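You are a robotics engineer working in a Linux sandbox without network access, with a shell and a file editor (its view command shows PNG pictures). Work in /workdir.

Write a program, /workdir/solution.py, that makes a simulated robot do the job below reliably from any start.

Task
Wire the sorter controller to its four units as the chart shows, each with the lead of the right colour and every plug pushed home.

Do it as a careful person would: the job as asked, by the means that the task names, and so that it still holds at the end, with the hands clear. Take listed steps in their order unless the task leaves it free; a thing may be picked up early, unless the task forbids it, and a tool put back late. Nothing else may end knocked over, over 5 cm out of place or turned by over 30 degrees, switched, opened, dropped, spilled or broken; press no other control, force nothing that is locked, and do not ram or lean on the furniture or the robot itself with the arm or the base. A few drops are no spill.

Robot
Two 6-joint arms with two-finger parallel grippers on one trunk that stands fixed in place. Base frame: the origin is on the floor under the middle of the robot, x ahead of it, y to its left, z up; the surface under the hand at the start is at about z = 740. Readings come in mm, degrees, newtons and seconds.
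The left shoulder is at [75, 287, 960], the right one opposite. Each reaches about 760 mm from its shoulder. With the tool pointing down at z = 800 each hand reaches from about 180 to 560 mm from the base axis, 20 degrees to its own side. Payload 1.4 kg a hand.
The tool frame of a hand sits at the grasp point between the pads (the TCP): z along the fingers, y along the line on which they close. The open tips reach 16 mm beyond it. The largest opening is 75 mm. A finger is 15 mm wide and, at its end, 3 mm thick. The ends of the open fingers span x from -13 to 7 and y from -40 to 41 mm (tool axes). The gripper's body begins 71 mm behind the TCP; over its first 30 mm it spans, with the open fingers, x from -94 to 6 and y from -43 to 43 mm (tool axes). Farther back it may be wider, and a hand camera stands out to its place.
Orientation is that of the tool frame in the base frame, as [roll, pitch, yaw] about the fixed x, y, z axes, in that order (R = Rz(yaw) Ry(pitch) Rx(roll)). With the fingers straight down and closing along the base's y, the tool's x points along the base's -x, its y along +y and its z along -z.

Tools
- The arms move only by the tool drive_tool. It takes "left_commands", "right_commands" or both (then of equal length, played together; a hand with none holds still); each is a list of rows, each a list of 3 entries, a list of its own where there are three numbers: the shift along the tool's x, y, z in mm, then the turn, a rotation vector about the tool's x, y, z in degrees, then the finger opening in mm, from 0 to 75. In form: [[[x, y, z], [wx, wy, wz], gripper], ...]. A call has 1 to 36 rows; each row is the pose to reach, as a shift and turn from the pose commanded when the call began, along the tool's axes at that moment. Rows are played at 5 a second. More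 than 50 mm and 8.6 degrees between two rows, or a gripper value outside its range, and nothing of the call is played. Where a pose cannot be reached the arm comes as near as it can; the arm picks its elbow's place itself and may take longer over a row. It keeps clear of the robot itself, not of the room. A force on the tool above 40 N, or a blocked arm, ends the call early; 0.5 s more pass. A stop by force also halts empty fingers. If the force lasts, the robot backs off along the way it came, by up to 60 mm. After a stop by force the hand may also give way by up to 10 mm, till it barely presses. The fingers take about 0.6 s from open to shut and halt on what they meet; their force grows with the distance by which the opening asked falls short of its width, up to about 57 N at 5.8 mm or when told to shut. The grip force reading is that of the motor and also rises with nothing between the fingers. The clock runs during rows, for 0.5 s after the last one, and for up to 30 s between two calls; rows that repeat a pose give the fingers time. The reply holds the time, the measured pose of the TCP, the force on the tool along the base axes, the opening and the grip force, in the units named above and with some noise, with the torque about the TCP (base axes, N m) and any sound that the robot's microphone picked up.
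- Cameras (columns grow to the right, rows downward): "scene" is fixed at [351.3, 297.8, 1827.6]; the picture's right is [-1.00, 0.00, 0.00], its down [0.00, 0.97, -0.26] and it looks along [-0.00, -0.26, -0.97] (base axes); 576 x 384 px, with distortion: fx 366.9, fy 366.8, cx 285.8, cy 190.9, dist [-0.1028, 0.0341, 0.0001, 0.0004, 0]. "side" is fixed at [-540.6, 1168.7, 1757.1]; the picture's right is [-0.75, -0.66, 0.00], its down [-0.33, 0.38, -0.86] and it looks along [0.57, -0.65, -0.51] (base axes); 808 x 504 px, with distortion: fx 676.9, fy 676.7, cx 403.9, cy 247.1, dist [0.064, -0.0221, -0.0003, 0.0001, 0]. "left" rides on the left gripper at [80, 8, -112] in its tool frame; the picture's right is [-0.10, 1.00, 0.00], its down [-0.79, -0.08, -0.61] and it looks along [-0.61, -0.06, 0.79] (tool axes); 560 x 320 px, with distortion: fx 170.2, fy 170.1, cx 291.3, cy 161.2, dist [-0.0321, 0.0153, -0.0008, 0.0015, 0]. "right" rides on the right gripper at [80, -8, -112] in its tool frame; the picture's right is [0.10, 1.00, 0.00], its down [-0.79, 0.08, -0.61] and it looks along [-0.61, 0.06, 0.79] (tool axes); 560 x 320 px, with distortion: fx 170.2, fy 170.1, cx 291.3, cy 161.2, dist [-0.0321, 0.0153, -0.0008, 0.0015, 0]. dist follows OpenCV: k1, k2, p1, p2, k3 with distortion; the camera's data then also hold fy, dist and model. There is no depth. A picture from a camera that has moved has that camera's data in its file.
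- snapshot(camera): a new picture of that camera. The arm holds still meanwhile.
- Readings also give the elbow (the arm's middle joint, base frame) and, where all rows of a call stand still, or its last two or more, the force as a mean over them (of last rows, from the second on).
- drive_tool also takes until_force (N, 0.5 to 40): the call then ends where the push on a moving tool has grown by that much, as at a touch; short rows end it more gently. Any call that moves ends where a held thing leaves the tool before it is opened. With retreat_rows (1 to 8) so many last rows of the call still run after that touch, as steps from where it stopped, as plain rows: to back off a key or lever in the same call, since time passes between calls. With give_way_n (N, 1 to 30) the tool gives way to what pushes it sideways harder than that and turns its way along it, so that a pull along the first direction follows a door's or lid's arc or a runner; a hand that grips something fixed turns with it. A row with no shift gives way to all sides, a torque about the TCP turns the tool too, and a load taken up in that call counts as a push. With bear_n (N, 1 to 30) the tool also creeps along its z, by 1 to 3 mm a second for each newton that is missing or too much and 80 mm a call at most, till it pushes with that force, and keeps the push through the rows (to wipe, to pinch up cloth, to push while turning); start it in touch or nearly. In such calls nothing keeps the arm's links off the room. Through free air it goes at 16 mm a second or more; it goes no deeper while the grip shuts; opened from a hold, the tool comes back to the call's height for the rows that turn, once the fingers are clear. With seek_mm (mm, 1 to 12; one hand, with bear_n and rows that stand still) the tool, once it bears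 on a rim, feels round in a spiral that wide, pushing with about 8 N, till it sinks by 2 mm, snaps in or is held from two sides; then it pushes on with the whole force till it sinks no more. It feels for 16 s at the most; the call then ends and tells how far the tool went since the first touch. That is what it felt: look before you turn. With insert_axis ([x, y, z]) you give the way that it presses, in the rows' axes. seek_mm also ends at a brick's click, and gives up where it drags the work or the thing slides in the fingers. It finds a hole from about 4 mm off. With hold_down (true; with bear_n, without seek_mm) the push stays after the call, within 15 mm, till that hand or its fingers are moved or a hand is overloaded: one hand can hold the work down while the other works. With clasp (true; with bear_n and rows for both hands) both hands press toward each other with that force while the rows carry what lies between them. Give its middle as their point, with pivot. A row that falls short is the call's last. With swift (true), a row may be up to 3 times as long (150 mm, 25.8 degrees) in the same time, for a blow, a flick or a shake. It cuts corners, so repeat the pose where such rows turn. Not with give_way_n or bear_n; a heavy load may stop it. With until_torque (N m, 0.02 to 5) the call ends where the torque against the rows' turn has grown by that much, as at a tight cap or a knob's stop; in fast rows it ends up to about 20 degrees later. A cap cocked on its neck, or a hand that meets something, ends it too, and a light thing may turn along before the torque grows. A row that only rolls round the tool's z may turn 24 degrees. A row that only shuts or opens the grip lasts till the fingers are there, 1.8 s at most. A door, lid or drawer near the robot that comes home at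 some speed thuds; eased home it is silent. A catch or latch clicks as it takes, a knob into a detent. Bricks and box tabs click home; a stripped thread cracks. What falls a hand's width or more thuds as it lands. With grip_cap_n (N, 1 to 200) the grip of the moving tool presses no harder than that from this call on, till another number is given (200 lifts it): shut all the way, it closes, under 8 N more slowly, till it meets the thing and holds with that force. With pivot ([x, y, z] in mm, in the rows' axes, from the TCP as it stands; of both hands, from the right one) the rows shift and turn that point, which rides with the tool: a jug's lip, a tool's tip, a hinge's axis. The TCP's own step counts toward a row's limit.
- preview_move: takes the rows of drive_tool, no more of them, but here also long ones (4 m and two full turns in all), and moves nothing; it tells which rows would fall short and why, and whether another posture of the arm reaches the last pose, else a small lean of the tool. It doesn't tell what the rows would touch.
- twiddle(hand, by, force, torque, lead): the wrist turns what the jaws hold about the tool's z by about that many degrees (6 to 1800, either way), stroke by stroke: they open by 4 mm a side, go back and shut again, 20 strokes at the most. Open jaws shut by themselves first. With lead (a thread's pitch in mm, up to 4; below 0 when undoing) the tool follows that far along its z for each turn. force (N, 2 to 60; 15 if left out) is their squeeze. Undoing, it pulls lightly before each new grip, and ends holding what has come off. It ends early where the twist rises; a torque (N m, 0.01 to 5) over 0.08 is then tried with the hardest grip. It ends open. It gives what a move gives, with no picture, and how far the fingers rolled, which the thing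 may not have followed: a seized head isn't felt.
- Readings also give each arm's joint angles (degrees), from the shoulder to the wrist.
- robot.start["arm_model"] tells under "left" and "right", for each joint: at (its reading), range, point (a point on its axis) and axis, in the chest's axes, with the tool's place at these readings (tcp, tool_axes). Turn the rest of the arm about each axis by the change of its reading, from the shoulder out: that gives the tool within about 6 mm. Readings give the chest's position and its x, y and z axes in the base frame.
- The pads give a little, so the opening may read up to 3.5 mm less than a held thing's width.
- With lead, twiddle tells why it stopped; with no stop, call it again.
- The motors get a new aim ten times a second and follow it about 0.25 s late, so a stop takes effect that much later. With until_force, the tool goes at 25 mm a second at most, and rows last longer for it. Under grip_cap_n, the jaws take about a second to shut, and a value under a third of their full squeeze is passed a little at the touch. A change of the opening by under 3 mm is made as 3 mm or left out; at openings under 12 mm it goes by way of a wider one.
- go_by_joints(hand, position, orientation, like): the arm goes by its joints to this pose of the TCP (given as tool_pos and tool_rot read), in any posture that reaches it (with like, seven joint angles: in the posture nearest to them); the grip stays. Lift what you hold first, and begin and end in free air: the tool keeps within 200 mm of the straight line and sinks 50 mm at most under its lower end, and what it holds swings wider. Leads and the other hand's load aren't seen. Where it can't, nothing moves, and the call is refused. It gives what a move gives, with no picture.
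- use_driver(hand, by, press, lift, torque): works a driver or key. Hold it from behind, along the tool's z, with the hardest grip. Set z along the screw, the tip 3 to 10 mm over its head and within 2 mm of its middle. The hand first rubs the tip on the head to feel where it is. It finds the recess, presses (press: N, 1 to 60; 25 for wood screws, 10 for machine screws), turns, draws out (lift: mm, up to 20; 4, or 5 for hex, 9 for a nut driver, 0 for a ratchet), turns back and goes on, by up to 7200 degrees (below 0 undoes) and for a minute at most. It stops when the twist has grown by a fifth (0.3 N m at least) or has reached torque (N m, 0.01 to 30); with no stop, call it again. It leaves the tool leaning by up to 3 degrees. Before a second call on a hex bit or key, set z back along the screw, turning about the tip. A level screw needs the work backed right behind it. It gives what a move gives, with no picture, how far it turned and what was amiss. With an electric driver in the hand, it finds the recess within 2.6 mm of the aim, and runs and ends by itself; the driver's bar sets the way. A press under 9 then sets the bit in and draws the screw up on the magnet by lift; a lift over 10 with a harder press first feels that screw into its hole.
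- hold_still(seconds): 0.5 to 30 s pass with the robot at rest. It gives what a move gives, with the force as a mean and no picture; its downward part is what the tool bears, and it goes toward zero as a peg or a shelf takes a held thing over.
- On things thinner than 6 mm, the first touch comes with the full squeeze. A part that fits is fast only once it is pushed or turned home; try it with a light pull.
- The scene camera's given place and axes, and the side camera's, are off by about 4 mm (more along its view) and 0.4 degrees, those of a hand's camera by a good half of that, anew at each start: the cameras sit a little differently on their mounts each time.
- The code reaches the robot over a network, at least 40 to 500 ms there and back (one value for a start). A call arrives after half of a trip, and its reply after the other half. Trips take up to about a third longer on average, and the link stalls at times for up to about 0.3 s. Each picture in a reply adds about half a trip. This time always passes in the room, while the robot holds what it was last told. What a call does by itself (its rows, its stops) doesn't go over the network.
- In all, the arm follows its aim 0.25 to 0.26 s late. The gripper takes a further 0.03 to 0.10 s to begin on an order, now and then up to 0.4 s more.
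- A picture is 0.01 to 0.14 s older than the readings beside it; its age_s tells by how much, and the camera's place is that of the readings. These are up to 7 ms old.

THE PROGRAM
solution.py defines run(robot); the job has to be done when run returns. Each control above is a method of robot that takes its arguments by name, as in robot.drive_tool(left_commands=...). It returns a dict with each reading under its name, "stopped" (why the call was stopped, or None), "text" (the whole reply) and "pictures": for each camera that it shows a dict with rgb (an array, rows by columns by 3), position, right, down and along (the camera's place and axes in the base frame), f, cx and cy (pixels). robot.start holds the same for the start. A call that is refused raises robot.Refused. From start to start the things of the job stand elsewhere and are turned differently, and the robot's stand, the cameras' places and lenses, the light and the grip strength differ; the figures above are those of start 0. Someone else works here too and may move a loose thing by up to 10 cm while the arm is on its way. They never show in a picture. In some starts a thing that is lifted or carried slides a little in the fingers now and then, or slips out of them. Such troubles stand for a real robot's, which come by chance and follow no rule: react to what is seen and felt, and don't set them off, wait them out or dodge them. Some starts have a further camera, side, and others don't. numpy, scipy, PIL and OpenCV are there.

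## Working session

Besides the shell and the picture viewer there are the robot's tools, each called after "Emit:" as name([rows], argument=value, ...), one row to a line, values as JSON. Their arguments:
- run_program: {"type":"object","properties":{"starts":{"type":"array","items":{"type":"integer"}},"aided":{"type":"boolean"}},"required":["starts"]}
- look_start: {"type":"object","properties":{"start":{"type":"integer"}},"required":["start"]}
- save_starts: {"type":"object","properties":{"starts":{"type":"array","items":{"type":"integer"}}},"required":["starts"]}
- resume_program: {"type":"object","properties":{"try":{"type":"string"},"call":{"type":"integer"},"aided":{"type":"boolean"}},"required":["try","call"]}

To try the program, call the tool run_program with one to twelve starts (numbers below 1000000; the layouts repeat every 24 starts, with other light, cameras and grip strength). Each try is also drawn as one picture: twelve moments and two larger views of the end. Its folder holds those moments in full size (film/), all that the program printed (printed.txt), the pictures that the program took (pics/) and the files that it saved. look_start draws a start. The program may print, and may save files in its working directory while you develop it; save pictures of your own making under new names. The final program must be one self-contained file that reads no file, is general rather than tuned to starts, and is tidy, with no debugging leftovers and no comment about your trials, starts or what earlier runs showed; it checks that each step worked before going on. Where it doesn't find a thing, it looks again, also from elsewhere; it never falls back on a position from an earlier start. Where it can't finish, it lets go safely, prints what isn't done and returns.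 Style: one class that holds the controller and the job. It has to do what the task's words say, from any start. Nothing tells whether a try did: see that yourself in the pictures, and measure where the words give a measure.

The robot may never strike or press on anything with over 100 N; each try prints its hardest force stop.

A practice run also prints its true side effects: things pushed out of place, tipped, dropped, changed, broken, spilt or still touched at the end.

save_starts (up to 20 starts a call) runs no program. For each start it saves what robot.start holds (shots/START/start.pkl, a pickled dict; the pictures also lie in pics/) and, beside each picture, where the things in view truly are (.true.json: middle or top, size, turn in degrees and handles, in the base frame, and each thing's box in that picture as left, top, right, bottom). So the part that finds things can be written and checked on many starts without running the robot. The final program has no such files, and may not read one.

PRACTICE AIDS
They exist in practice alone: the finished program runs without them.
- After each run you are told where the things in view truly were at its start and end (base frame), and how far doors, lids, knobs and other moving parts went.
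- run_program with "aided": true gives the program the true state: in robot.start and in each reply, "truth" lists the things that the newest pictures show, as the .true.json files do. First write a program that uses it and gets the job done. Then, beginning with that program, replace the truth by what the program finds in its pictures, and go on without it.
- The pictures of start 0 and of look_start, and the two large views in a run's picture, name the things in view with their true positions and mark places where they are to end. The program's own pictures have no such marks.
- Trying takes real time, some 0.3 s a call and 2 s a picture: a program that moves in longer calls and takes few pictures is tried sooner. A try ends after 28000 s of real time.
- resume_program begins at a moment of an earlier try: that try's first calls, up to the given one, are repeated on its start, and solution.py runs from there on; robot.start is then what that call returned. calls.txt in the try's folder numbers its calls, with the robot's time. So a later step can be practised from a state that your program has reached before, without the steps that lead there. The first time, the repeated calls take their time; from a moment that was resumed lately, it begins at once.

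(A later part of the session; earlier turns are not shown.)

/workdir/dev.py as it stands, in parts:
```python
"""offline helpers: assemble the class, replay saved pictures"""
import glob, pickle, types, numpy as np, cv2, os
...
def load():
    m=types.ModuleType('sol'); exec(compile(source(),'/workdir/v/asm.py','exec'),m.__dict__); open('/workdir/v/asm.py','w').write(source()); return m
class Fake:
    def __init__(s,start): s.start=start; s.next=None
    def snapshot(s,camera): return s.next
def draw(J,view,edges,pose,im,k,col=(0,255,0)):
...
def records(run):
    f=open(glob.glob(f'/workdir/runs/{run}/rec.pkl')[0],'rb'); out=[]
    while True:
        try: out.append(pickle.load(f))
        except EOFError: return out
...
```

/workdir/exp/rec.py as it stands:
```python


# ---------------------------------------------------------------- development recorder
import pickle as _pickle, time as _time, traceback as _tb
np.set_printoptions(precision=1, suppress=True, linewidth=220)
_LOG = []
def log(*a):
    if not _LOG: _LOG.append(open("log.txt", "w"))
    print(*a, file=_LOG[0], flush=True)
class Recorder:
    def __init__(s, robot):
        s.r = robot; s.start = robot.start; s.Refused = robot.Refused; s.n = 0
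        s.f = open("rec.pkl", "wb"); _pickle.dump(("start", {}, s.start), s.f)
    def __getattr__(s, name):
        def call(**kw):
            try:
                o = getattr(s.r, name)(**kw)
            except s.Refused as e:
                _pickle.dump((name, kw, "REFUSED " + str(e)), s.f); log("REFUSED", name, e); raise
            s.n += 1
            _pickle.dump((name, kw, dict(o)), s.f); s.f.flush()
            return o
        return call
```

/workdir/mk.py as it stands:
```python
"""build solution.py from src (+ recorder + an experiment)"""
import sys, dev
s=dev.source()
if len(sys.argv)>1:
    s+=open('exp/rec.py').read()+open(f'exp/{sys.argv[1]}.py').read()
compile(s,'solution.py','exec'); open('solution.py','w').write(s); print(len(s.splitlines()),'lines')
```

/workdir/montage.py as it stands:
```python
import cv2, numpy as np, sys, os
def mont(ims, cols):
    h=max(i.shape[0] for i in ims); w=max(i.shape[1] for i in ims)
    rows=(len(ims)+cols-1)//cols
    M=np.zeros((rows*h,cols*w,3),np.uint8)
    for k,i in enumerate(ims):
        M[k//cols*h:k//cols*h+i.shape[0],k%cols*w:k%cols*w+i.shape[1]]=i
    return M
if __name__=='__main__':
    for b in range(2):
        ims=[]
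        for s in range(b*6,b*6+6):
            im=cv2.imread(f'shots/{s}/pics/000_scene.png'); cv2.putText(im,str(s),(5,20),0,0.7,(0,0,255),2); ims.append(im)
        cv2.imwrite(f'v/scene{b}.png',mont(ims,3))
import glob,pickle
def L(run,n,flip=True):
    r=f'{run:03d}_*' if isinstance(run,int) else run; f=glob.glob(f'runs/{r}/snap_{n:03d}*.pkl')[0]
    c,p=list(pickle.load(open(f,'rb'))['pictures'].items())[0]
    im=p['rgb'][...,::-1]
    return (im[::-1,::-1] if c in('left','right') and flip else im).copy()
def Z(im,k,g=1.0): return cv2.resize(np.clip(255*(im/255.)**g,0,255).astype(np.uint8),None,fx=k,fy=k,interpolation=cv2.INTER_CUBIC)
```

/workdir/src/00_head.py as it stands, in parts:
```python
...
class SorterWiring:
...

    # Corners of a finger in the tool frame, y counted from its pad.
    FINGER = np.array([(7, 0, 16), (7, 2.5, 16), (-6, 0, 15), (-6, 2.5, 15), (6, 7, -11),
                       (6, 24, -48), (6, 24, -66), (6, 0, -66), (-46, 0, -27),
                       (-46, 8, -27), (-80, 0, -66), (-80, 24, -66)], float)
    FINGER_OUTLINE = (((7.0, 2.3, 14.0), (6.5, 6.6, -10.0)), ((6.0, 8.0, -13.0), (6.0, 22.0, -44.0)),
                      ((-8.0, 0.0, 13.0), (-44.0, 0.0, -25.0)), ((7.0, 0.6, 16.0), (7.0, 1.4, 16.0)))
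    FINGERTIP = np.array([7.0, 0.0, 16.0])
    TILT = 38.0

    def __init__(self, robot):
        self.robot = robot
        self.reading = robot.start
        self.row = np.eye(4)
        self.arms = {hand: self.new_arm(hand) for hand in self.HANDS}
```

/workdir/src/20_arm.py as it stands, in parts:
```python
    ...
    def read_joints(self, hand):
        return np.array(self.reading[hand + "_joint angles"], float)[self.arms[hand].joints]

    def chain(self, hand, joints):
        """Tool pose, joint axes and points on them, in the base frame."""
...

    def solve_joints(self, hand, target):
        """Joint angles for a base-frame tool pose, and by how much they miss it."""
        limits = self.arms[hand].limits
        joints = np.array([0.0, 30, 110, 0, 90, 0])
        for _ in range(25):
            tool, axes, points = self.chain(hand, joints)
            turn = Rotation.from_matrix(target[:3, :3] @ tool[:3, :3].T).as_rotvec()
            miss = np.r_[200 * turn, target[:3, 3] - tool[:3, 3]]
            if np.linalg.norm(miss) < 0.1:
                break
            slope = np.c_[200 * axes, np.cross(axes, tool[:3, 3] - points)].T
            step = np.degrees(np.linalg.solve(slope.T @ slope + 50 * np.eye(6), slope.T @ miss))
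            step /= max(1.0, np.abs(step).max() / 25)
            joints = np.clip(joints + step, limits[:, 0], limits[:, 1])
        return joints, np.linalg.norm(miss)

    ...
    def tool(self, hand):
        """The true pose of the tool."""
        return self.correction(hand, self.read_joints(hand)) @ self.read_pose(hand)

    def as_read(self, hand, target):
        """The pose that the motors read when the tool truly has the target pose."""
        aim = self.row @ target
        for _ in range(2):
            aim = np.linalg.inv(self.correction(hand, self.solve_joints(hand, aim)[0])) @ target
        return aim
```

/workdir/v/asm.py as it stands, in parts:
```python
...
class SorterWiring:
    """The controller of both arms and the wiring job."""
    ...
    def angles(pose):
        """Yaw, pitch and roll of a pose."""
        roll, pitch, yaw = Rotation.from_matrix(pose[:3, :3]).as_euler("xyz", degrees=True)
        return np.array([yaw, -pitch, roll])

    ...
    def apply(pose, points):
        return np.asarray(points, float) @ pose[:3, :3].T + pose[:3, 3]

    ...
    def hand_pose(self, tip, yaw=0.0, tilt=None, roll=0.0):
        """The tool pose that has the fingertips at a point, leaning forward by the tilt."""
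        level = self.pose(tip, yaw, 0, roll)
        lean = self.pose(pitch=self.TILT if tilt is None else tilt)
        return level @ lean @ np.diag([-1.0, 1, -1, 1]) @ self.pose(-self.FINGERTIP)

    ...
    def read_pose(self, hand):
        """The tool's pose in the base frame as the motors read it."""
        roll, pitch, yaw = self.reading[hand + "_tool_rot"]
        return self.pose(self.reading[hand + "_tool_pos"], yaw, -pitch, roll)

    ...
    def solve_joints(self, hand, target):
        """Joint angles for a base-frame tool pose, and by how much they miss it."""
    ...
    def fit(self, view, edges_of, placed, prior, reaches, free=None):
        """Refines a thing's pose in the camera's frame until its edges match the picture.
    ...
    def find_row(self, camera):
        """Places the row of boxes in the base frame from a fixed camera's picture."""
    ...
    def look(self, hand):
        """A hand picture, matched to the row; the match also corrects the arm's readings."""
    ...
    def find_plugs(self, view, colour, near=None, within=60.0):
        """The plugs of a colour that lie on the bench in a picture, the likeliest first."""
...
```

```bash
cd /workdir && cat > t_fric.py <<'E'
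from dev import *
m=load()
for s in (3,10):
    run=f'runs/006_start{s}'
    S=lambda n: pickle.load(open(glob.glob(f'{run}/snap_{n:03d}*')[0],'rb'))
    st=pickle.load(open(f'shots/{s}/start.pkl','rb')); r=Fake(st); J=m.SorterWiring(r)
    for h,ns in(('left',range(13,28)),('right',range(28,43))):
        prev=None; print(s,h)
        for n in ns:
            o=S(n); J.reading=o['read']; T=np.eye(4); T[:3,3],T[:3,:3]=o['cmd'][h]
            qc,e=J.solve_joints(h,T); qr,e2=J.solve_joints(h,J.read_pose(h))
            if prev is not None and (s==3 or h=='left'): print('  step',np.round(qc-prev,1),'lag',qc-qr,'F',o['read'][h+'_wrist_force'])
            prev=qc
E
python3 t_fric.py
```

```text
3 left
  step [-32.5  27.  -11.  -13.3 -25.6 -34.3] lag [-0.14  0.71 -0.63 -0.13 -0.15 -0.02] F [-1.8, -1.9, 0.5]
  step [ 20.5   8.1  -0.1 -11.6  18.3  24.7] lag [-0.04  0.67 -0.7  -0.26  0.15  0.04] F [-1.3, -0.2, 0.5]
  step [18.1  3.2 -5.3  3.8 11.  14.5] lag [ 0.03  0.67 -0.64  0.45  0.2   0.13] F [-1.2, -0.7, -0.8]
  step [ 8.9  2.3  3.1 -3.5  5.1  7.5] lag [ 0.04  0.7   0.22 -0.48  0.22  0.09] F [0.1, -0.1, 0.4]
  step [-2.5  3.9 -6.6  2.1 -1.4 -2.1] lag [-0.3   0.78 -0.55  0.45 -0.51 -0.36] F [-1.2, 0.2, 0.3]
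  step [ 2.5 -3.9  6.6 -2.1  1.4  2.1] lag [ 0.07 -0.7   0.23 -0.23  0.21  0.09] F [1.8, -1.2, -0.5]
  step [-0. -4. -1.  5. -0. -0.] lag [ 0.05 -0.46 -0.62  0.38  0.2   0.07] F [-0.1, 0.3, -1.0]
  step [  8.4  11.4 -19.   10.1   4.6   7.5] lag [-0.08  0.91 -0.99  0.54  0.12 -0.05] F [-2.0, 1.7, 0.3]
  step [  9.4  10.9 -19.8  12.6   4.7   8.9] lag [ 0.04  0.75 -0.54  0.32  0.25  0.11] F [-2.0, 1.3, 0.4]
  step [  4.1   7.7 -14.5   8.7   1.9   4.1] lag [ 0.15  1.02 -0.84  0.42  0.41  0.25] F [-2.1, 2.3, 0.9]
  step [  2.7 -18.9  33.6 -13.4   1.2   2.8] lag [ 0.05 -0.9   0.38 -0.33  0.26  0.02] F [0.6, 0.5, -0.6]
  step [  1.5   5.8 -11.5  19.2   6.8  24.4] lag [ 0.22  0.77 -0.81  0.57  0.46  0.25] F [-0.2, 2.2, 0.1]
  step [ -4.3  -9.2  18.9 -32.2 -18.1 -46.1] lag [-0.39 -0.72  0.27 -0.24 -0.67 -0.45] F [0.7, -1.5, -1.5]
  step [-14.6 -10.3  -8.   35.9  -6.7   9.3] lag [-0.19 -0.6  -0.44  0.3  -0.35  0.15] F [1.7, -1.3, -1.7]
3 right
  step [-32.5  27.  -11.  -13.3 -25.6 -34.3] lag [-0.15  0.28 -0.32 -0.68 -0.42 -0.07] F [-1.9, 1.3, 1.2]
  step [ 20.5   8.1  -0.1 -11.6  18.3  24.7] lag [ 0.14  0.37 -0.5  -0.56  0.52  0.25] F [-1.0, -0.6, 0.6]
  step [18.1  3.2 -5.3  3.8 11.  14.5] lag [ 0.33  0.42 -0.43  0.51  0.65  0.44] F [0.3, -0.4, 0.4]
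  step [ 8.9  2.3  3.1 -3.5  5.1  7.5] lag [ 0.24  0.7   0.24 -0.51  0.71  0.39] F [0.0, 0.0, 0.9]
  step [-2.5  3.9 -6.6  2.1 -1.4 -2.1] lag [-0.23  0.59 -0.53  0.51 -0.25 -0.26] F [-1.6, -1.1, 0.0]
  step [ 2.5 -3.9  6.6 -2.1  1.4  2.1] lag [ 0.2  -0.64  0.27 -0.43  0.51  0.24] F [2.8, 1.3, -1.6]
  step [-0. -4. -1.  5. -0. -0.] lag [ 0.25 -0.49 -0.56  0.51  0.59  0.28] F [1.0, -0.7, -1.2]
  step [  8.4  11.4 -19.   10.1   4.6   7.5] lag [ 0.27  0.6  -0.68  0.7   0.59  0.37] F [-1.9, -1.6, 0.6]
  step [  9.4  10.8 -19.8  12.6   4.7   8.9] lag [ 0.15  0.99 -0.95  0.49  0.56  0.27] F [-1.6, -2.0, 0.7]
  step [  4.1   7.7 -14.5   8.7   1.9   4.1] lag [ 0.22  1.08 -1.08  0.68  0.63  0.42] F [-1.6, -1.8, -0.2]
  step [  2.7 -18.9  33.7 -13.4   1.2   2.8] lag [ 0.25 -0.78  0.35 -0.15  0.62  0.31] F [1.8, 1.4, -0.6]
  step [  1.5   5.8 -11.4  19.2   6.8  24.4] lag [ 0.23  0.7  -0.61  0.47  0.58  0.36] F [-0.2, -1.8, 0.0]
  step [ -4.3  -9.2  18.9 -32.2 -18.1 -46.1] lag [-0.09 -0.67  0.34 -0.49 -0.   -0.17] F [0.5, 1.3, -0.3]
  step [-14.6 -10.4  -8.   35.9  -6.7   9.3] lag [ 0.04 -0.38 -0.91  0.84 -0.12  0.61] F [1.0, 0.1, -1.1]
10 left
  step [-32.4  27.  -11.  -13.2 -25.6 -34.2] lag [-0.37  0.8  -0.84 -0.16 -0.57 -0.39] F [-1.2, -1.4, 0.0]
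  step [ 20.5   8.1  -0.1 -11.6  18.3  24.7] lag [ 0.34  0.5  -0.82 -0.36  0.71  0.5 ] F [-1.8, 0.3, -0.3]
  step [18.1  3.2 -5.3  3.8 11.  14.5] lag [ 0.32  0.41 -0.77  1.08  0.7   0.49] F [-1.1, 1.3, 1.0]
  step [ 8.9  2.3  3.1 -3.5  5.1  7.5] lag [ 0.24  0.69 -0.01 -0.03  0.69  0.54] F [0.5, 0.3, 1.0]
  step [-2.5  3.9 -6.6  2.1 -1.4 -2.1] lag [-0.14  0.7  -0.63  0.54 -0.14 -0.1 ] F [-1.8, 0.7, 0.5]
  step [ 2.5 -3.9  6.6 -2.1  1.4  2.1] lag [ 0.16 -0.67  0.22 -0.19  0.37  0.34] F [1.9, -0.3, -1.0]
  step [-0. -4. -1.  5. -0. -0.] lag [ 0.21 -0.34 -0.68  0.51  0.36  0.41] F [-0.4, 0.6, -1.0]
  step [  8.4  11.4 -19.   10.1   4.6   7.5] lag [ 0.22  0.49 -0.58  0.46  0.38  0.39] F [-0.7, 1.7, 1.5]
  step [  9.4  10.9 -19.8  12.6   4.7   8.9] lag [ 0.19  0.57 -0.18  0.14  0.41  0.38] F [-1.0, 1.7, 0.1]
  step [  4.1   7.7 -14.5   8.7   1.9   4.1] lag [ 0.16  0.85 -0.79  0.49  0.36  0.38] F [-1.4, 2.9, 0.0]
  step [  2.7 -18.9  33.7 -13.4   1.2   2.8] lag [ 0.27 -0.67  0.34 -0.31  0.43  0.46] F [2.0, -1.5, -1.0]
  step [  1.5   5.8 -11.5  19.2   6.8  24.4] lag [ 0.16  0.74 -0.63  0.38  0.24  0.1 ] F [-0.7, 3.0, 0.4]
  step [ -4.3  -9.2  18.9 -32.1 -18.2 -46.1] lag [-0.27 -0.72  0.53 -0.81 -0.37 -0.37] F [0.0, -0.9, 0.0]
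  step [-14.6 -10.3  -8.1  35.9  -6.7   9.3] lag [-0.4  -0.58 -0.29 -0.05 -0.43  0.2 ] F [-0.1, -1.2, -0.8]
10 right
```

```bash
cd /workdir && cat > src/30_motion.py <<'E'
    # ------------------------------------------------------------------ motion

    @staticmethod
    def line(start, end, step):
        """Poses in even steps after the start, up to and with the end."""
        shift = end[:3, 3] - start[:3, 3]
        turn = Rotation.from_matrix(start[:3, :3].T @ end[:3, :3]).as_rotvec(degrees=True)
        count = int(max(1, np.ceil(np.linalg.norm(shift) / step),
                        np.ceil(np.linalg.norm(turn) / min(5.0, step / 3 + 1))))
        poses = np.tile(start, (count, 1, 1))
        shares = np.arange(1, count + 1)[:, None] / count
        poses[:, :3, :3] = start[:3, :3] @ Rotation.from_rotvec(shares * turn, degrees=True).as_matrix()
        poses[:, :3, 3] += shares * shift
        return list(poses)

    def play(self, hand, poses, **options):
        """Drives through base-frame poses; tells whether nothing stopped the arm."""
        arm = self.arms[hand]
        for first in range(0, len(poses), 36):
            part = poses[first:first + 36]
            steps = [np.linalg.inv(arm.commanded) @ pose for pose in part]
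            rows = [[step[:3, 3].tolist(), Rotation.from_matrix(step[:3, :3]).as_rotvec(degrees=True).tolist(),
                     float(arm.opening)] for step in steps]
            self.reading = self.robot.drive_tool(**{hand + "_commands": rows}, **options)
            arm.commanded = part[-1]
            if self.reading["stopped"] or "bear_n" in options:
                arm.commanded = self.read_pose(hand)
                return not self.reading["stopped"]
        return True

    def move(self, hand, *targets, step=25.0, **options):
        """Takes the tool through world poses along straight lines.

        Friction makes each joint trail its command, so the command leads by as much.
        """
        arm, path = self.arms[hand], [self.read_pose(hand)]
        for target in targets:
            path += self.line(path[-1], self.as_read(hand, target), step)
        joints = self.solve_joints(hand, path[0], self.read_joints(hand))[0]
        lead = self.solve_joints(hand, arm.commanded, joints)[0] - joints - self.DROOP
        slack = np.clip(lead, -1.4 * self.FRICTION, 1.4 * self.FRICTION)
        offset, commands = self.DROOP + lead - slack, [arm.commanded]
        for pose in path[1:]:
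            before, joints = joints, self.solve_joints(hand, pose, joints)[0]
            way = np.sign(joints - before)
            wanted = way * np.maximum(way * slack, 0.85 * self.FRICTION)
            slack += (wanted - slack) * np.clip(np.abs(joints - before) / 0.1, 0, 1)
            command = self.chain(hand, joints + slack + offset)[0] @ np.linalg.inv(self.chain(hand, joints)[0]) @ pose
            steps = self.line(commands[-1], command, 45.0)
            commands += steps
        return self.play(hand, commands[1:] + commands[-1:], **options)

    def settle(self, hand, target, within=1.0, tries=3, **options):
        """Moves to a pose in small steps and corrects until the fingertips are there."""
        for _ in range(tries):
            if not self.move(hand, target, step=8.0, **options):
                return False
            if self.tip_gap(hand, target) < within:
                break
        return True

    def tip_gap(self, hand, target):
        return np.linalg.norm(self.apply(self.tool(hand), self.FINGERTIP) - self.apply(target, self.FINGERTIP))

    def set_fingers(self, hand, opening, **options):
        arm = self.arms[hand]
        arm.opening = opening
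        self.play(hand, [arm.commanded] * 3, **options)
        return self.reading[hand + "_width"]

E
python3 - <<'E'
p='/workdir/src/20_arm.py'; s=open(p).read()
s=s.replace('''    def solve_joints(self, hand, target):''','''    def solve_joints(self, hand, target, joints=(0.0, 30, 110, 0, 90, 0)):''')
s=s.replace('''        joints = np.array([0.0, 30, 110, 0, 90, 0])
''','''        joints = np.array(joints)
''').replace('< 0.1:','< 0.02:')
open(p,'w').write(s)
p='/workdir/src/00_head.py'; s=open(p).read()
s=s.replace('''    TILT = 38.0
''','''    TILT = 38.0

    # How far each joint trails its command: with the way it turns, and regardless of it.
    FRICTION = np.array([0.22, 0.65, 0.45, 0.42, 0.38, 0.24])
    DROOP = np.array([0.0, 0.03, -0.2, 0.05, 0.0, 0.0])
''')
open(p,'w').write(s)
E
cat > exp/e1.py <<'E'
def st(J, h, tag, target=None):
    T = J.tool(h); r = J.reading
    log(J.robot.n, tag, 'tip', J.apply(T, J.FINGERTIP), '' if target is None else ('err', J.apply(T, J.FINGERTIP) - J.apply(target, J.FINGERTIP), J.angles(T @ np.linalg.inv(target))),
        'F', r[h + '_wrist_force'], 'w', r[h + '_width'], r[h + '_grasp_force'], r['stopped'])
def refine(J, v, p):
    prior = np.diag([0.03, 0.03, 0.07, 2, 2, 0.7]) ** 2
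    f = J.fit(v, J.plug_edges, np.linalg.inv(v.pose) @ p.pose, prior, (3, 2, 1.5))
    P = v.pose @ f.pose
    log('   plug', round(p.score, 2), p.pose[:3, 3], J.angles(p.pose), '->', P[:3, 3], J.angles(P), round(f.agree, 2))
    return P
def run(robot):
    J = SorterWiring(Recorder(robot)); h = 'left'
    J.row, sc = J.find_row("scene")
    J.arms[h].opening = 34
    J.move(h, J.hand_pose((-170, 300, 200), 0, 30), J.hand_pose((-165, 280, 125), 0, 30))
    for colour, sock in (('red', 'GATES'), ('yellow', 'SENSOR')):
        J.move(h, J.hand_pose((-165, 280, 125), 0, 30))
        v = J.look(h)
        p = max(J.find_plugs(v, colour), key=lambda p: p.pose[1, 3] * (p.score > 1.6))
        P = p.pose
        for back, up in ((15, 40), (6, 18), (0, 1.5)):
            yaw = J.angles(P)[0]; G = J.pose((P[0, 3], P[1, 3], 0), yaw)
            T = J.hand_pose(J.apply(G, (-20 - back, 0, up)), yaw)
            for k in range(2):
                J.move(h, T, step=20 if up == 40 else 6); st(J, h, f'to {up}', T)
            v = J.look(h); st(J, h, f'looked {v.match.agree:.2f}', T)
            ps = J.find_plugs(v, colour, P[:2, 3])
            if ps: P = refine(J, v, ps[0])
        J.set_fingers(h, 0); st(J, h, 'shut'); log(J.reading['text'][-300:])
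        v = J.look(h)
        grip = np.linalg.inv(J.tool(h)) @ P
        log('grip', grip[:3, 3])
        J.move(h, J.pose((-10, 0, 35)) @ J.tool(h), step=10); st(J, h, 'lifted')
        for back in (40, 22, 16):
            want = J.pose((-back, J.SOCKETS[sock], J.SOCKET_Z))
            T = want @ np.linalg.inv(grip)
            for k in range(2):
                J.move(h, T, step=15 if back == 40 else 5); st(J, h, f'stand {back}', T)
            v = J.look(h); st(J, h, f'looked {v.match.agree:.2f}', T)
            prior = np.diag([0.02, 0.05, 0.02, 1.5, 1.5, 1.5]) ** 2
            f = J.fit(v, J.plug_edges, np.linalg.inv(v.on_tool) @ grip, prior, (3, 2, 1.5), np.ones_like(v.free))
            Q = v.pose @ f.pose; log('   held', Q[:3, 3], J.angles(Q), round(f.agree, 2), f.twist[3:])
            if back == 40: grip = v.on_tool @ f.pose
        T = J.pose((-J.PIN[colour] - 1, J.SOCKETS[sock], J.SOCKET_Z)) @ np.linalg.inv(grip)
        J.settle(h, T, 0.6); st(J, h, 'at rim', T); J.look(h)
        axis = (J.tool(h)[:3, :3].T @ [1, 0, 0]).tolist()
        J.play(h, [J.arms[h].commanded] * 5, bear_n=20, seek_mm=4, insert_axis=axis); st(J, h, 'pushed', T); log(J.reading['text'])
        v = J.look(h); st(J, h, 'looked', T); log('   plug front', (J.tool(h) @ grip)[:3, 3])
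        J.set_fingers(h, 30); st(J, h, 'opened', T); v = J.look(h)
        J.move(h, J.pose((-25, 0, 30)) @ J.tool(h), step=8); v = J.look(h)
        J.arms[h].opening = 34
E
python3 mk.py e1
```

```text
752 lines
```

Emit:
run_program(starts=[2])

```text
start 2: the program ran to its end; ended at 98 s after 68 calls; force stops 1, the hardest at 40 N; side effects: none; picture: runs/008_start2/film.png
truly, at the start (base frame, mm): yellow lead middle [332.0, 160.0, 743.0]; yellow plug middle [441.0, 344.0, 747.0], turned -96.0 degrees; yellow plug middle [400.0, -44.0, 747.0], turned -96.0 degrees; red lead middle [387.0, 143.0, 743.0]; red plug middle [447.0, 289.0, 747.0], turned -89.0 degrees; red plug middle [452.0, -1.0, 747.0], turned -89.0 degrees; white lead middle [304.0, -298.0, 713.0]; white plug middle [404.0, -121.0, 749.0], turned -97.0 degrees; white plug middle [355.0, -509.0, 752.0], turned -115.0 degrees; blue lead middle [394.0, -271.0, 743.0]; blue plug middle [498.0, -151.0, 747.0], turned -107.0 degrees; blue plug middle [413.0, -429.0, 747.0], turned -107.0 degrees
truly, at the end (base frame, mm): yellow lead middle [335.0, 68.0, 739.0]; yellow plug middle [502.0, 195.0, 747.0], turned -115.0 degrees; yellow plug middle [373.0, -102.0, 747.0], turned -86.0 degrees; red lead middle [401.0, -3.0, 749.0]; red plug middle [518.0, 91.0, 776.0], turned -92.0 degrees; red plug middle [455.0, -55.0, 747.0], turned -31.0 degrees; white lead middle [304.0, -298.0, 713.0]; white plug middle [404.0, -121.0, 749.0], turned -97.0 degrees; white plug middle [355.0, -509.0, 752.0], turned -115.0 degrees; blue lead middle [394.0, -271.0, 743.0]; blue plug middle [498.0, -151.0, 747.0], turned -107.0 degrees; blue plug middle [413.0, -429.0, 747.0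], turned -107.0 degrees; scrap tray middle [608.0, 480.0, 755.0], turned -90.0 degrees
```

```bash
cd /workdir && sed 's/array(//g' runs/008_start2/log.txt | cut -c1-900
```

```text
5 to 40 tip [-114.6  380.4   38.7] ('err', [-1.6, -1.7, -1.3]), [-0.1, -0.3,  0. ])) F [-0.4, -1.3, 1.3] w 34.2 0.1 None
6 to 40 tip [-112.2  383.1   40.4] ('err', [0.8, 1. , 0.4]), [ 0.1,  0.2, -0.1])) F [0.2, 0.6, 0.5] w 34.2 0.0 None
7 looked 0.94 tip [-112.   379.    40.2] ('err', [ 1. , -3.1,  0.2]), [-0. , -0.2, -0.5])) F [0.2, 0.6, 0.5] w 34.2 0.0 None
   plug 1.98 [-78.7 385.3   7. ] [ 4. -0.  0.] -> [-77.2 384.8   6.6] [ 3.7  0.3 -0.1] 0.74
8 to 18 tip [-103.9  383.2   17.1] ('err', [-0.8,  0.1, -0.9]), [ 0.1,  0. , -0. ])) F [-1.3, -0.5, 0.8] w 34.2 0.1 None
9 to 18 tip [-101.   383.4   19. ] ('err', [2.1, 0.3, 1. ]), [-0. ,  0.2, -0.1])) F [-1.6, -0.3, -1.3] w 34.2 0.1 None
10 looked 0.80 tip [-101.2  383.1   18.8] ('err', [ 2. , -0. ,  0.8]), [ 0. ,  0.1, -0.1])) F [-1.6, -0.3, -1.3] w 34.2 0.1 None
   plug 1.94 [-80.  385.5   7. ] [ 4. -0.  0.] -> [-77.9 384.9   6.6] [4.4 0.1 0.7] 0.63
11 to 1.5 tip [-97.  382.9   1.5] ('err', [ 0.8, -0.4,  0. ]), [-0.4, -0. ,  0.1])) F [-1.7, 0.4, 0.7] w 34.2 0.0 None
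12 to 1.5 tip [-96.9 383.5   1.6] ('err', [0.9, 0.1, 0.1]), [ 0.2,  0.1, -0.1])) F [0.9, -0.3, -0.6] w 34.2 0.0 None
13 looked 0.84 tip [-97.5 384.2   1.6] ('err', [0.3, 0.8, 0.1]), [ 0.2,  0.2, -0.1])) F [0.9, -0.3, -0.6] w 34.2 0.0 None
   plug 1.82 [-83.3 385.6   7. ] [ 4. -0.  0.] -> [-80.3 385.4   7.3] [ 5.1  0.3 -0.1] 0.57
14 shut tip [-98.2 385.2   1.4]  F [1.4, -0.2, 0.6] w 15.0 50.3 None
ght_width: 75.0
right_grasp_force: 0.1
right_joint angles: [11.6, 7.0, 0.0, 94.9, 77.5, 89.6, 11.7]
right_elbow: [111.1, -289.9, 1222.0]
left joints allow a turn about the tool's z of: [130.0, -110.0]
chest position: [-0.1, -0.0, 960.1]
chest axes: [[1.0, 0.0, 0.0], [0.0, 1.0, 0.0], [0.0, 0.0, 1.0]]
grip [-11.1  -1.3  22.7]
16 lifted tip [-109.1  385.2   36.1]  F [1.4, -0.4, -0.6] w 15.0 51.0 None
17 stand 40 tip [-58.  187.6  31.7] ('err', [ 0.4,  1.2, -0.2]), [0.1, 0.1, 0.1])) F [-2.3, 1.9, 0.9] w 14.8 50.8 None
18 stand 40 tip [-59.  186.6  31.7] ('err', [-0.6,  0.2, -0.2]), [-0.1, -0. , -0.1])) F [-1.6, 1.2, 0.6] w 14.8 51.0 None
19 looked 0.92 tip [-56.8 189.1  31.3] ('err', [ 1.6,  2.7, -0.6]), [-0. , -0.2,  0.3])) F [-1.6, 1.2, 0.6] w 14.8 51.0 None
   held [-37.9 187.9  36. ] [-0.5 -1.8  0.8] 0.68 [ 0.5  0.2 -1.1]
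20 stand 22 tip [-40.2 185.5  33.8] ('err', [ 0.6, -0.5,  1.4]), [-0.1,  0.1,  0.2])) F [-2.6, 0.7, 0.7] w 14.8 50.7 None
21 stand 22 tip [-39.5 185.3  32.7] ('err', [ 1.2, -0.7,  0.3]), [-0. ,  0.1, -0.1])) F [-0.3, -0.3, 1.2] w 14.8 50.6 None
22 looked 0.91 tip [-40.2 183.2  32.5] ('err', [ 0.5, -2.9,  0. ]), [-0.4,  0. , -0.2])) F [-0.3, -0.3, 1.2] w 14.8 50.6 None
   held [-21.2 181.8  38. ] [-0.9  0.4  0.3] 0.83 [ 0.3 -0.2  0.2]
23 stand 16 tip [-34.7 185.6  32.6] ('err', [ 0. , -0.4,  0.1]), [-0.1, -0.1, -0.1])) F [-2.6, 1.2, 1.2] w 14.8 50.6 None
24 stand 16 tip [-34.7 186.2  31.9] ('err', [ 0.1,  0.2, -0.6]), [ 0. , -0.2,  0. ])) F [-2.0, 1.5, 0.0] w 14.8 51.8 None
25 looked 0.91 tip [-35.  186.2  31.8] ('err', [-0.2,  0.2, -0.6]), [ 0.1, -0.2, -0. ])) F [-2.0, 1.5, 0.0] w 14.8 51.8 None
   held [-15.7 184.9  37.1] [-0.5  0.1  0.5] 0.84 [ 0.5 -0.3  0. ]
28 at rim tip [-30.  186.7  31.9] ('err', [-0.2,  0.7, -0.6]), [-0.1, -0.1,  0.1])) F [0.7, -0.9, -0.5] w 14.8 50.8 None
30 pushed tip [-20.2 191.1  36.2] ('err', [9.6, 5.1, 3.8]), [ -1.8, -13.5,   4.6])) F [-12.5, 0.8, 11.0] w 14.8 50.6 None
t: 49.9
left_tool_pos: [515.3, 86.2, 799.0]
left_tool_rot: [175.0, 28.4, 174.0]
left_wrist_force: [-12.5, 0.8, 11.0]
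left_mean force: [-12.54, 1.64, 5.66]
left_wrist_torque: [0.07, 0.05, -0.03]
left_width: 14.8
left_grasp_force: 50.6
left_joint angles: [28.4, 46.6, 0.0, 82.6, 26.1, 105.1, 20.3]
left_elbow: [246.0, 199.0, 1141.1]
right_tool_pos: [316.3, -237.3, 989.8]
right_tool_rot: [179.4, 0.6, 179.9]
right_wrist_force: [0.7, 0.1, 0.1]
right_mean force: [0.07, -0.02, -0.02]
right_wrist_torque: [-0.01, 0.01, -0.04]
right_width: 75.0
right_grasp_force: 0.0
right_joint angles: [11.6, 6.9, 0.0, 94.9, 77.5, 89.6, 11.7]
right_elbow: [111.1, -289.9, 1222.0]
left joints allow a turn about the tool's z of: [140.0, -90.0]
the left tool went since the first touch: [4.8, 0.1, 5.1]
chest position: [-0.6, -0.0, 960.1]
chest axes: [[1.0, 0.0, 0.0005], [0.0, 1.0, 0.0], [-0.0005, 0.0, 1.0]]
31 looked tip [-20.2 191.   36.3] ('err', [9.5, 5. , 3.8]), [ -1.8, -13.5,   4.6])) F [-12.5, 0.8, 11.0] w 14.8 50.6 None
   plug front [ -0.8 188.9  37. ]
32 opened tip [-18.6 185.1  36.3] ('err', [11.2, -0.9,  3.9]), [ -1.7, -12.7,   3.8])) F [-12.9, 0.0, 10.2] w 29.8 0.6 None
38 to 40 tip [-98.4 414.8  26.2] ('err', [ 20.6, -28.2, -13.8]), [-0.5,  0.3, -9.1])) F [-1.1, -1.3, 1.0] w 33.8 0.1 None
39 to 40 tip [-133.5  436.2   23.8] ('err', [-14.5,  -6.7, -16.2]), [-1. , -2.1, -1.2])) F [-0.6, -1.2, -0.5] w 33.8 0.0 None
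40 looked 0.83 tip [-133.9  437.8   24. ] ('err', [-14.9,  -5.1, -16. ]), [-0.8, -2.2, -1.4])) F [-0.6, -1.2, -0.5] w 33.8 0.0 None
   plug 2.03 [-86.3 440.    7. ] [-4. -0.  0.] -> [-84.1 439.5   7.3] [-5.5  1.2  0.3] 0.59
41 to 18 tip [-104.2  444.7   19.8] ('err', [5.8, 2.7, 1.8]), [ 0.2, -0.3,  0.2])) F [-0.9, -0.5, 1.0] w 33.8 0.0 None
42 to 18 tip [-103.2  438.3   14.4] ('err', [ 6.7, -3.7, -3.6]), [-0.7,  0.5, -0.1])) F [0.9, 0.9, 0.3] w 33.8 0.2 None
43 looked 0.85 tip [-104.7  441.9   15.9] ('err', [ 5.2, -0.2, -2.1]), [-0.4,  0.1,  0.1])) F [0.9, 0.9, 0.3] w 33.8 0.2 None
   plug 2.09 [-84.5 440.8   7. ] [-4. -0.  0.] -> [-83.3 440.1   7.4] [-5.9  0.2  0.4] 0.66
44 to 1.5 tip [-105.4  438.7    0.6] ('err', [-2.2, -3.4, -0.9]), [ 0.1, -1.2, -0.3])) F [-12.7, -0.8, 16.3] w 33.5 0.0 None
45 to 1.5 tip [-105.4  439.4   -0.5] ('err', [-2.2, -2.8, -2. ]), [ 0.1, -1. , -0.7])) F [-16.3, -1.8, 27.6] w 33.5 0.0 None
46 looked 0.87 tip [-105.5  439.1    0.3] ('err', [-2.3, -3. , -1.2]), [ 0.1, -0.6, -0.8])) F [-16.3, -1.8, 27.6] w 33.5 0.0 None
   plug 1.92 [-90.8 441.9   7. ] [-4. -0.  0.] -> [-87.4 441.1   7.2] [-6.6  1.3  0.7] 0.73
47 shut tip [-103.5  442.     2.6]  F [-1.1, -0.4, 1.2] w 20.2 0.1 stopped in row 1 (left hand): the force on the tool passed its limit at 40 N (the readings are from after the stop); the commanded pose is now the measured one
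ition: [-0.3, 0.1, 959.8]
chest axes: [[1.0, -0.0001, 0.0001], [0.0001, 1.0, 0.0], [-0.0001, 0.0, 1.0]]
stops so far: 1, the hardest at 40 N
stopped in row 1 (left hand): the force on the tool passed its limit at 40 N (the readings are from after the stop); the commanded pose is now the measured one
grip [-9.3  0.3 21.7]
49 lifted tip [-114.6  441.7   34.8]  F [2.3, -0.3, -1.5] w 15.0 50.9 None
50 stand 40 tip [-59.5 288.9  30.9] ('err', [-3. , -0.4, -1.8]), [-0.5, -0. ,  0.1])) F [-1.1, 1.0, -0.1] w 15.0 51.4 None
51 stand 40 tip [-55.9 288.9  33. ] ('err', [ 0.5, -0.3,  0.2]), [ 0.1, -0.4,  0.1])) F [-1.0, 0.7, 0.0] w 15.0 51.0 None
52 looked 0.85 tip [-54.3 285.8  32.1] ('err', [ 2.2, -3.4, -0.6]), [-0.4, -0.3,  0.2])) F [-1.0, 0.7, 0.0] w 15.0 51.0 None
   held [-37.1 285.   39.4] [-0.1  0.2  0.4] 0.84 [ 0.6 -1.4  2.3]
53 stand 22 tip [-41.  289.6  29.1] ('err', [-1.8, -1.1, -1.5]), [0.1, 0.2, 0. ])) F [-1.9, 0.0, 0.7] w 15.0 51.0 None
54 stand 22 tip [-38.6 290.1  30.7] ('err', [ 0.6, -0.6,  0.1]), [-0.1, -0. ,  0.1])) F [-2.4, -0.3, 0.3] w 15.0 50.8 None
55 looked 0.89 tip [-38.4 289.2  30.6] ('err', [ 0.7, -1.6, -0. ]), [-0.2,  0. ,  0.1])) F [-2.4, -0.3, 0.3] w 15.0 50.8 None
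   held [-21.5 288.5  36.9] [0.  1.3 0.4] 0.8 [-0.2  0.1 -0.9]
56 stand 16 tip [-33.2 290.5  30. ] ('err', [-0.1, -0.2, -0.6]), [-0.1, -0.2, -0.2])) F [-2.7, 0.5, -0.1] w 15.0 50.8 None
57 stand 16 tip [-34.2 289.4  30.2] ('err', [-1.1, -1.4, -0.4]), [-0.2, -0.2, -0. ])) F [1.3, -0.5, -0.9] w 15.0 50.6 None
58 looked 0.86 tip [-34.3 290.4  29.6] ('err', [-1.1, -0.3, -1. ]), [-0. , -0.2, -0. ])) F [1.3, -0.5, -0.9] w 15.0 50.6 None
   held [-17.2 289.8  35.5] [ 0.3 -0.5  0.1] 0.83 [-0.2  0.1 -1.2]
61 at rim tip [-30.2 290.6  30.9] ('err', [ 1. , -0.2,  0.3]), [-0. ,  0.1, -0.2])) F [-2.9, 1.1, 0.0] w 14.8 51.5 None
63 pushed tip [-30.5 293.5  41.6] ('err', [ 0.7,  2.7, 11. ]), [ -2.6, -15.5,  -0.3])) F [1.3, -1.0, 1.0] w 14.8 50.9 stopped in row 5 (left hand): it sank and bears again, or is held from two sides; the commanded pose is now the measured one
t: 93.7
left_tool_pos: [508.6, 193.8, 802.0]
left_tool_rot: [-179.9, 23.0, 177.6]
left_wrist_force: [1.3, -1.0, 1.0]
left_mean force: [-10.69, 1.19, 6.49]
left_wrist_torque: [-0.02, 0.0, 0.01]
left_width: 14.8
left_grasp_force: 50.9
left_joint angles: [13.9, 39.6, 0.0, 93.3, 24.5, 94.4, 10.6]
left_elbow: [243.0, 254.9, 1162.9]
right_tool_pos: [316.3, -237.3, 989.8]
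right_tool_rot: [179.5, 0.6, 179.9]
right_wrist_force: [1.0, 0.4, 0.8]
right_mean force: [0.03, -0.05, 0.06]
right_wrist_torque: [0.0, -0.01, 0.01]
right_width: 75.0
right_grasp_force: 0.0
right_joint angles: [11.6, 6.9, 0.0, 94.9, 77.5, 89.6, 11.7]
right_elbow: [111.1, -289.9, 1222.0]
left joints allow a turn about the tool's z of: [130.0, -110.0]
the left tool went since the first touch: [3.2, 2.0, 9.9]
chest position: [-0.3, 0.1, 959.8]
chest axes: [[1.0, 0.0, 0.0001], [0.0, 1.0, 0.0], [-0.0001, 0.0, 1.0]]
stops so far: 1, the hardest at 40 N
stopped in row 5 (left hand): it sank and bears again, or is held from two sides; the commanded pose is now the measured one
64 looked tip [-30.1 292.6  41.9] ('err', [ 1.1,  1.8, 11.3]), [ -2.7, -15.5,  -0.3])) F [1.3, -1.0, 1.0] w 14.8 50.9 stopped in row 5 (left hand): it sank and bears again, or is held from two sides; the commanded pose is now the measured one
   plug front [-11.7 291.   44.3]
65 opened tip [-26.2 292.6  39.7] ('err', [5. , 1.8, 9.1]), [ -2.6, -14.3,  -0.2])) F [-0.6, 0.0, 0.3] w 29.8 0.0 None
```

```bash
cd /workdir && cat > show.py <<'E'
"""show.py RUN n1 n2 ... : crops of the hand pictures of a recorded run"""
from dev import *
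from montage import mont
import sys
def crop(o,n,K=3,box=(75,215,200,380)):
    c,p=list(o['pictures'].items())[0]; im=p['rgb'][...,::-1]
    if c in('left','right'): im=im[::-1,::-1]
    if box: im=im[box[0]:box[1],box[2]:box[3]]
    im=cv2.resize(np.uint8(255*(im/255.)**.8),None,fx=K,fy=K,interpolation=cv2.INTER_CUBIC); cv2.putText(im,f'{n}{c[0]}',(3,16),0,.6,(255,0,255),2); return im
if __name__=='__main__':
    R=records(sys.argv[1]); full='f' in sys.argv; ns=[int(a) for a in sys.argv[2:] if a!='f']
    near=lambda n:next(k for k in range(n,0,-1) if R[k][0]=='snapshot')
    ims=[crop(R[near(n)][2],near(n),1,None) if full else crop(R[near(n)][2],near(n),2.5,(100,240,190,370)) for n in ns]
    cv2.imwrite('/workdir/v/a.png',mont(ims,min(len(ims),3 if full else 4)))
E
python3 show.py 008_start2 10 13 15 19 25 29 31 33 35 46 58 64
```

```text
(no output)
```

View /workdir/v/a.png

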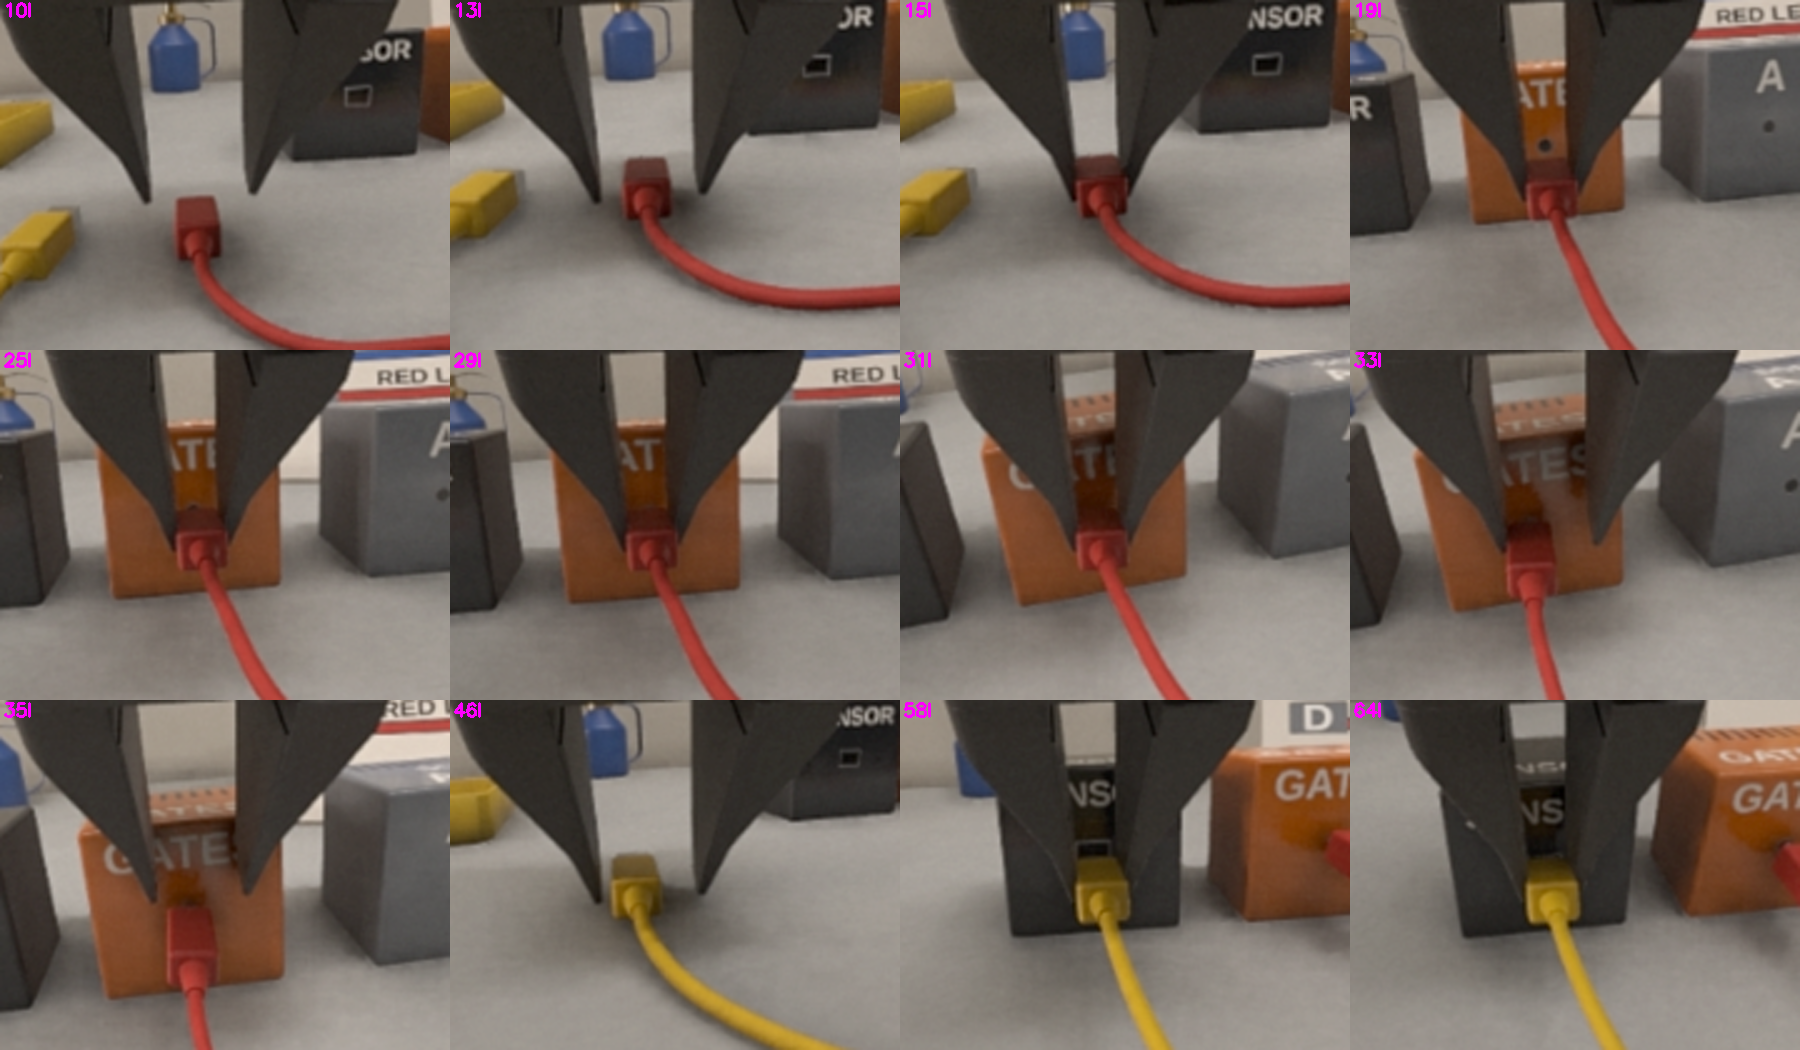

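```bash
cd /workdir && cat > t_stiff.py <<'E'
from dev import *
from scipy.spatial.transform import Rotation as Rot
import sys
m=load()
R=records(sys.argv[1]); f=Fake(R[0][2]); J=m.SorterWiring(f); h='left'
cmd=J.read_pose(h)
for n,(name,kw,o) in enumerate(R):
    if name!='drive_tool' or h+'_commands' not in kw: continue
    J.reading=o; row=kw[h+'_commands'][-1]; S=np.eye(4); S[:3,3]=row[0]; S[:3,:3]=Rot.from_rotvec(row[1],degrees=True).as_matrix(); cmd=cmd@S
    if o['stopped'] or 'bear_n' in kw: cmd=J.read_pose(h)
    q=J.solve_joints(h,J.read_pose(h),J.read_joints(h))[0]; qc=J.solve_joints(h,cmd,q)[0]
    T,ax,pt=J.chain(h,q); F=np.array(o[h+'_wrist_force']); M=np.array(o[h+'_wrist_torque'])
    tau=-(np.cross(ax,T[:3,3]-pt)@F/1000+ax@M)
    if n>27: print(n,'lag',qc-q,'tau',tau,'F',F,'M',M)
E
python3 t_stiff.py 008_start2
```

```text
28 lag [ 0.24 -0.43  0.14 -0.3   0.36  0.33] tau [-0.25 -0.08  0.22  0.15  0.12 -0.04] F [ 0.7 -0.9 -0.5] M [0.   0.02 0.  ]
30 lag [0. 0. 0. 0. 0. 0.] tau [-2.34  3.4  -0.78 -2.05  0.42  0.1 ] F [-12.5   0.8  11. ] M [ 0.07  0.05 -0.03]
32 lag [-0.42  0.   -0.2   1.12  0.05 -0.81] tau [-2.65  3.32 -0.69 -1.77  0.23 -0.06] F [-12.9   0.   10.2] M [ 0.23 -0.33  0.18]
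34 lag [ 1.1  -2.54 -3.27 13.72 -1.61 -0.4 ] tau [-0.35 -1.17 -0.58 -0.09  0.25 -0.08] F [ 0.3 -0.9 -2.6] M [-0.06  0.04  0.  ]
36 lag [ -0.97  -4.42 -12.21  30.68  -3.91  -2.97] tau [-0.36 -0.16  0.43  0.35  0.2  -0.11] F [ 1.5 -1.9 -1.3] M [ 0.01 -0.02  0.04]
38 lag [-1.61 -9.89 -7.99 32.65  3.21 -8.66] tau [-0.43  0.14 -0.28 -0.15  0.19 -0.06] F [-1.1 -1.3  1. ] M [0.04 0.   0.03]
39 lag [ -1.72 -11.79  -9.01  34.3    4.37  -8.46] tau [-0.38 -0.29 -0.45 -0.22  0.17 -0.04] F [-0.6 -1.2 -0.5] M [ 0.02 -0.01  0.  ]
41 lag [ -1.09 -10.81  -7.17  31.73   4.16  -8.32] tau [-0.12  0.18 -0.16 -0.09  0.07 -0.05] F [-0.9 -0.5  1. ] M [-0.01  0.    0.02]
42 lag [ -1.29 -12.49  -5.22  32.     3.47  -7.85] tau [ 0.29  0.23  0.45  0.19 -0.16  0.06] F [0.9 0.9 0.3] M [0.03 0.07 0.  ]
44 lag [ -1.84 -10.96  -4.63  29.27   2.84  -8.16] tau [ 0.35  3.15 -1.74 -0.86 -0.16 -0.03] F [-12.7  -0.8  16.3] M [0.23 0.1  0.13]
45 lag [ -2.04 -10.22  -3.14  27.04   2.19  -8.69] tau [ 0.26  6.29 -0.81 -0.38 -0.17 -0.04] F [-16.3  -1.8  27.6] M [0.46 0.21 0.25]
47 lag [0. 0. 0. 0. 0. 0.] tau [-0.08  0.13 -0.28 -0.16  0.01 -0.01] F [-1.1 -0.4  1.2] M [0.04 0.07 0.02]
49 lag [-0.3  -0.8  -0.09  0.9  -0.38 -0.28] tau [-0.18 -0.1   0.57  0.34  0.04 -0.01] F [ 2.3 -0.3 -1.5] M [ 0.03 -0.04  0.03]
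50 lag [ 0.04  0.71 -1.38  1.34  0.46  0.54] tau [ 0.25 -0.25 -0.55 -0.28 -0.1   0.07] F [-1.1  1.  -0.1] M [ 0.   -0.02 -0.04]
51 lag [-0.21  0.48 -0.63  0.34  0.4   0.42] tau [ 0.15 -0.19 -0.46 -0.25 -0.06  0.05] F [-1.   0.7  0. ] M [ 0.    0.   -0.03]
53 lag [-0.5   0.63 -1.3   1.16 -0.59 -0.4 ] tau [-0.18  0.07 -0.44 -0.24  0.05 -0.04] F [-1.9  0.   0.7] M [-0.03 -0.07  0.03]
54 lag [-0.61  0.51 -1.04  0.98 -0.71 -0.34] tau [-0.36 -0.2  -0.74 -0.4   0.12 -0.05] F [-2.4 -0.3  0.3] M [-0.02 -0.04  0.03]
56 lag [-0.5   0.46 -0.92  0.88 -0.36 -0.28] tau [-0.05 -0.49 -1.09 -0.59 -0.02  0.02] F [-2.7  0.5 -0.1] M [ 0.02 -0.02  0.02]
57 lag [-0.16 -0.54  0.09 -0.2   0.44  0.05] tau [-0.04 -0.19  0.25  0.17  0.02 -0.05] F [ 1.3 -0.5 -0.9] M [0.01 0.03 0.04]
59 lag [-0.18  0.58 -0.98  0.49  0.35 -0.1 ] tau [ 0.05 -0.11 -0.72 -0.44 -0.01  0.03] F [-2.2  0.7  0.7] M [-0.03  0.03 -0.02]
60 lag [-0.2   0.59 -1.23  0.71 -0.31  0.25] tau [ 0.29 -0.28 -0.76 -0.44 -0.13  0.06] F [-1.8  1.1  0.2] M [0.02 0.02 0.  ]
61 lag [-0.1   0.52 -1.05  0.71 -0.11  0.26] tau [ 0.19 -0.48 -1.18 -0.64 -0.09  0.03] F [-2.9  1.1  0. ] M [ 0.   -0.03  0.02]
63 lag [0. 0. 0. 0. 0. 0.] tau [-0.3   0.68  0.82  0.42  0.12 -0.06] F [ 1.3 -1.   1. ] M [-0.02  0.    0.01]
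65 lag [-0.02 -0.07 -0.7   1.93 -0.33  0.07] tau [-0.05  0.03 -0.14 -0.13  0.03 -0.01] F [-0.6  0.   0.3] M [-0.01  0.01  0.01]
67 lag [ 0.24 -0.89 -0.63  3.01 -0.25  0.34] tau [-0.3   0.12  0.81  0.61  0.12 -0.  ] F [ 2.5 -1.2 -0.6] M [ 0.    0.   -0.05]
```

```bash
cd /workdir && cat > t_h.py <<'E'
from show import *
R=records('008_start2')
ims=[crop(R[n][2],n,8,(152,204,242,296)) for n in (10,13,15,19,22,46,52,55,58)]
ims=[cv2.resize(np.uint8(255*(i/255.)**.75),None,fx=.85,fy=.85) for i in ims]
cv2.imwrite('v/a.png',mont(ims,3))
E
python3 t_h.py
```

```text
(no output)
```

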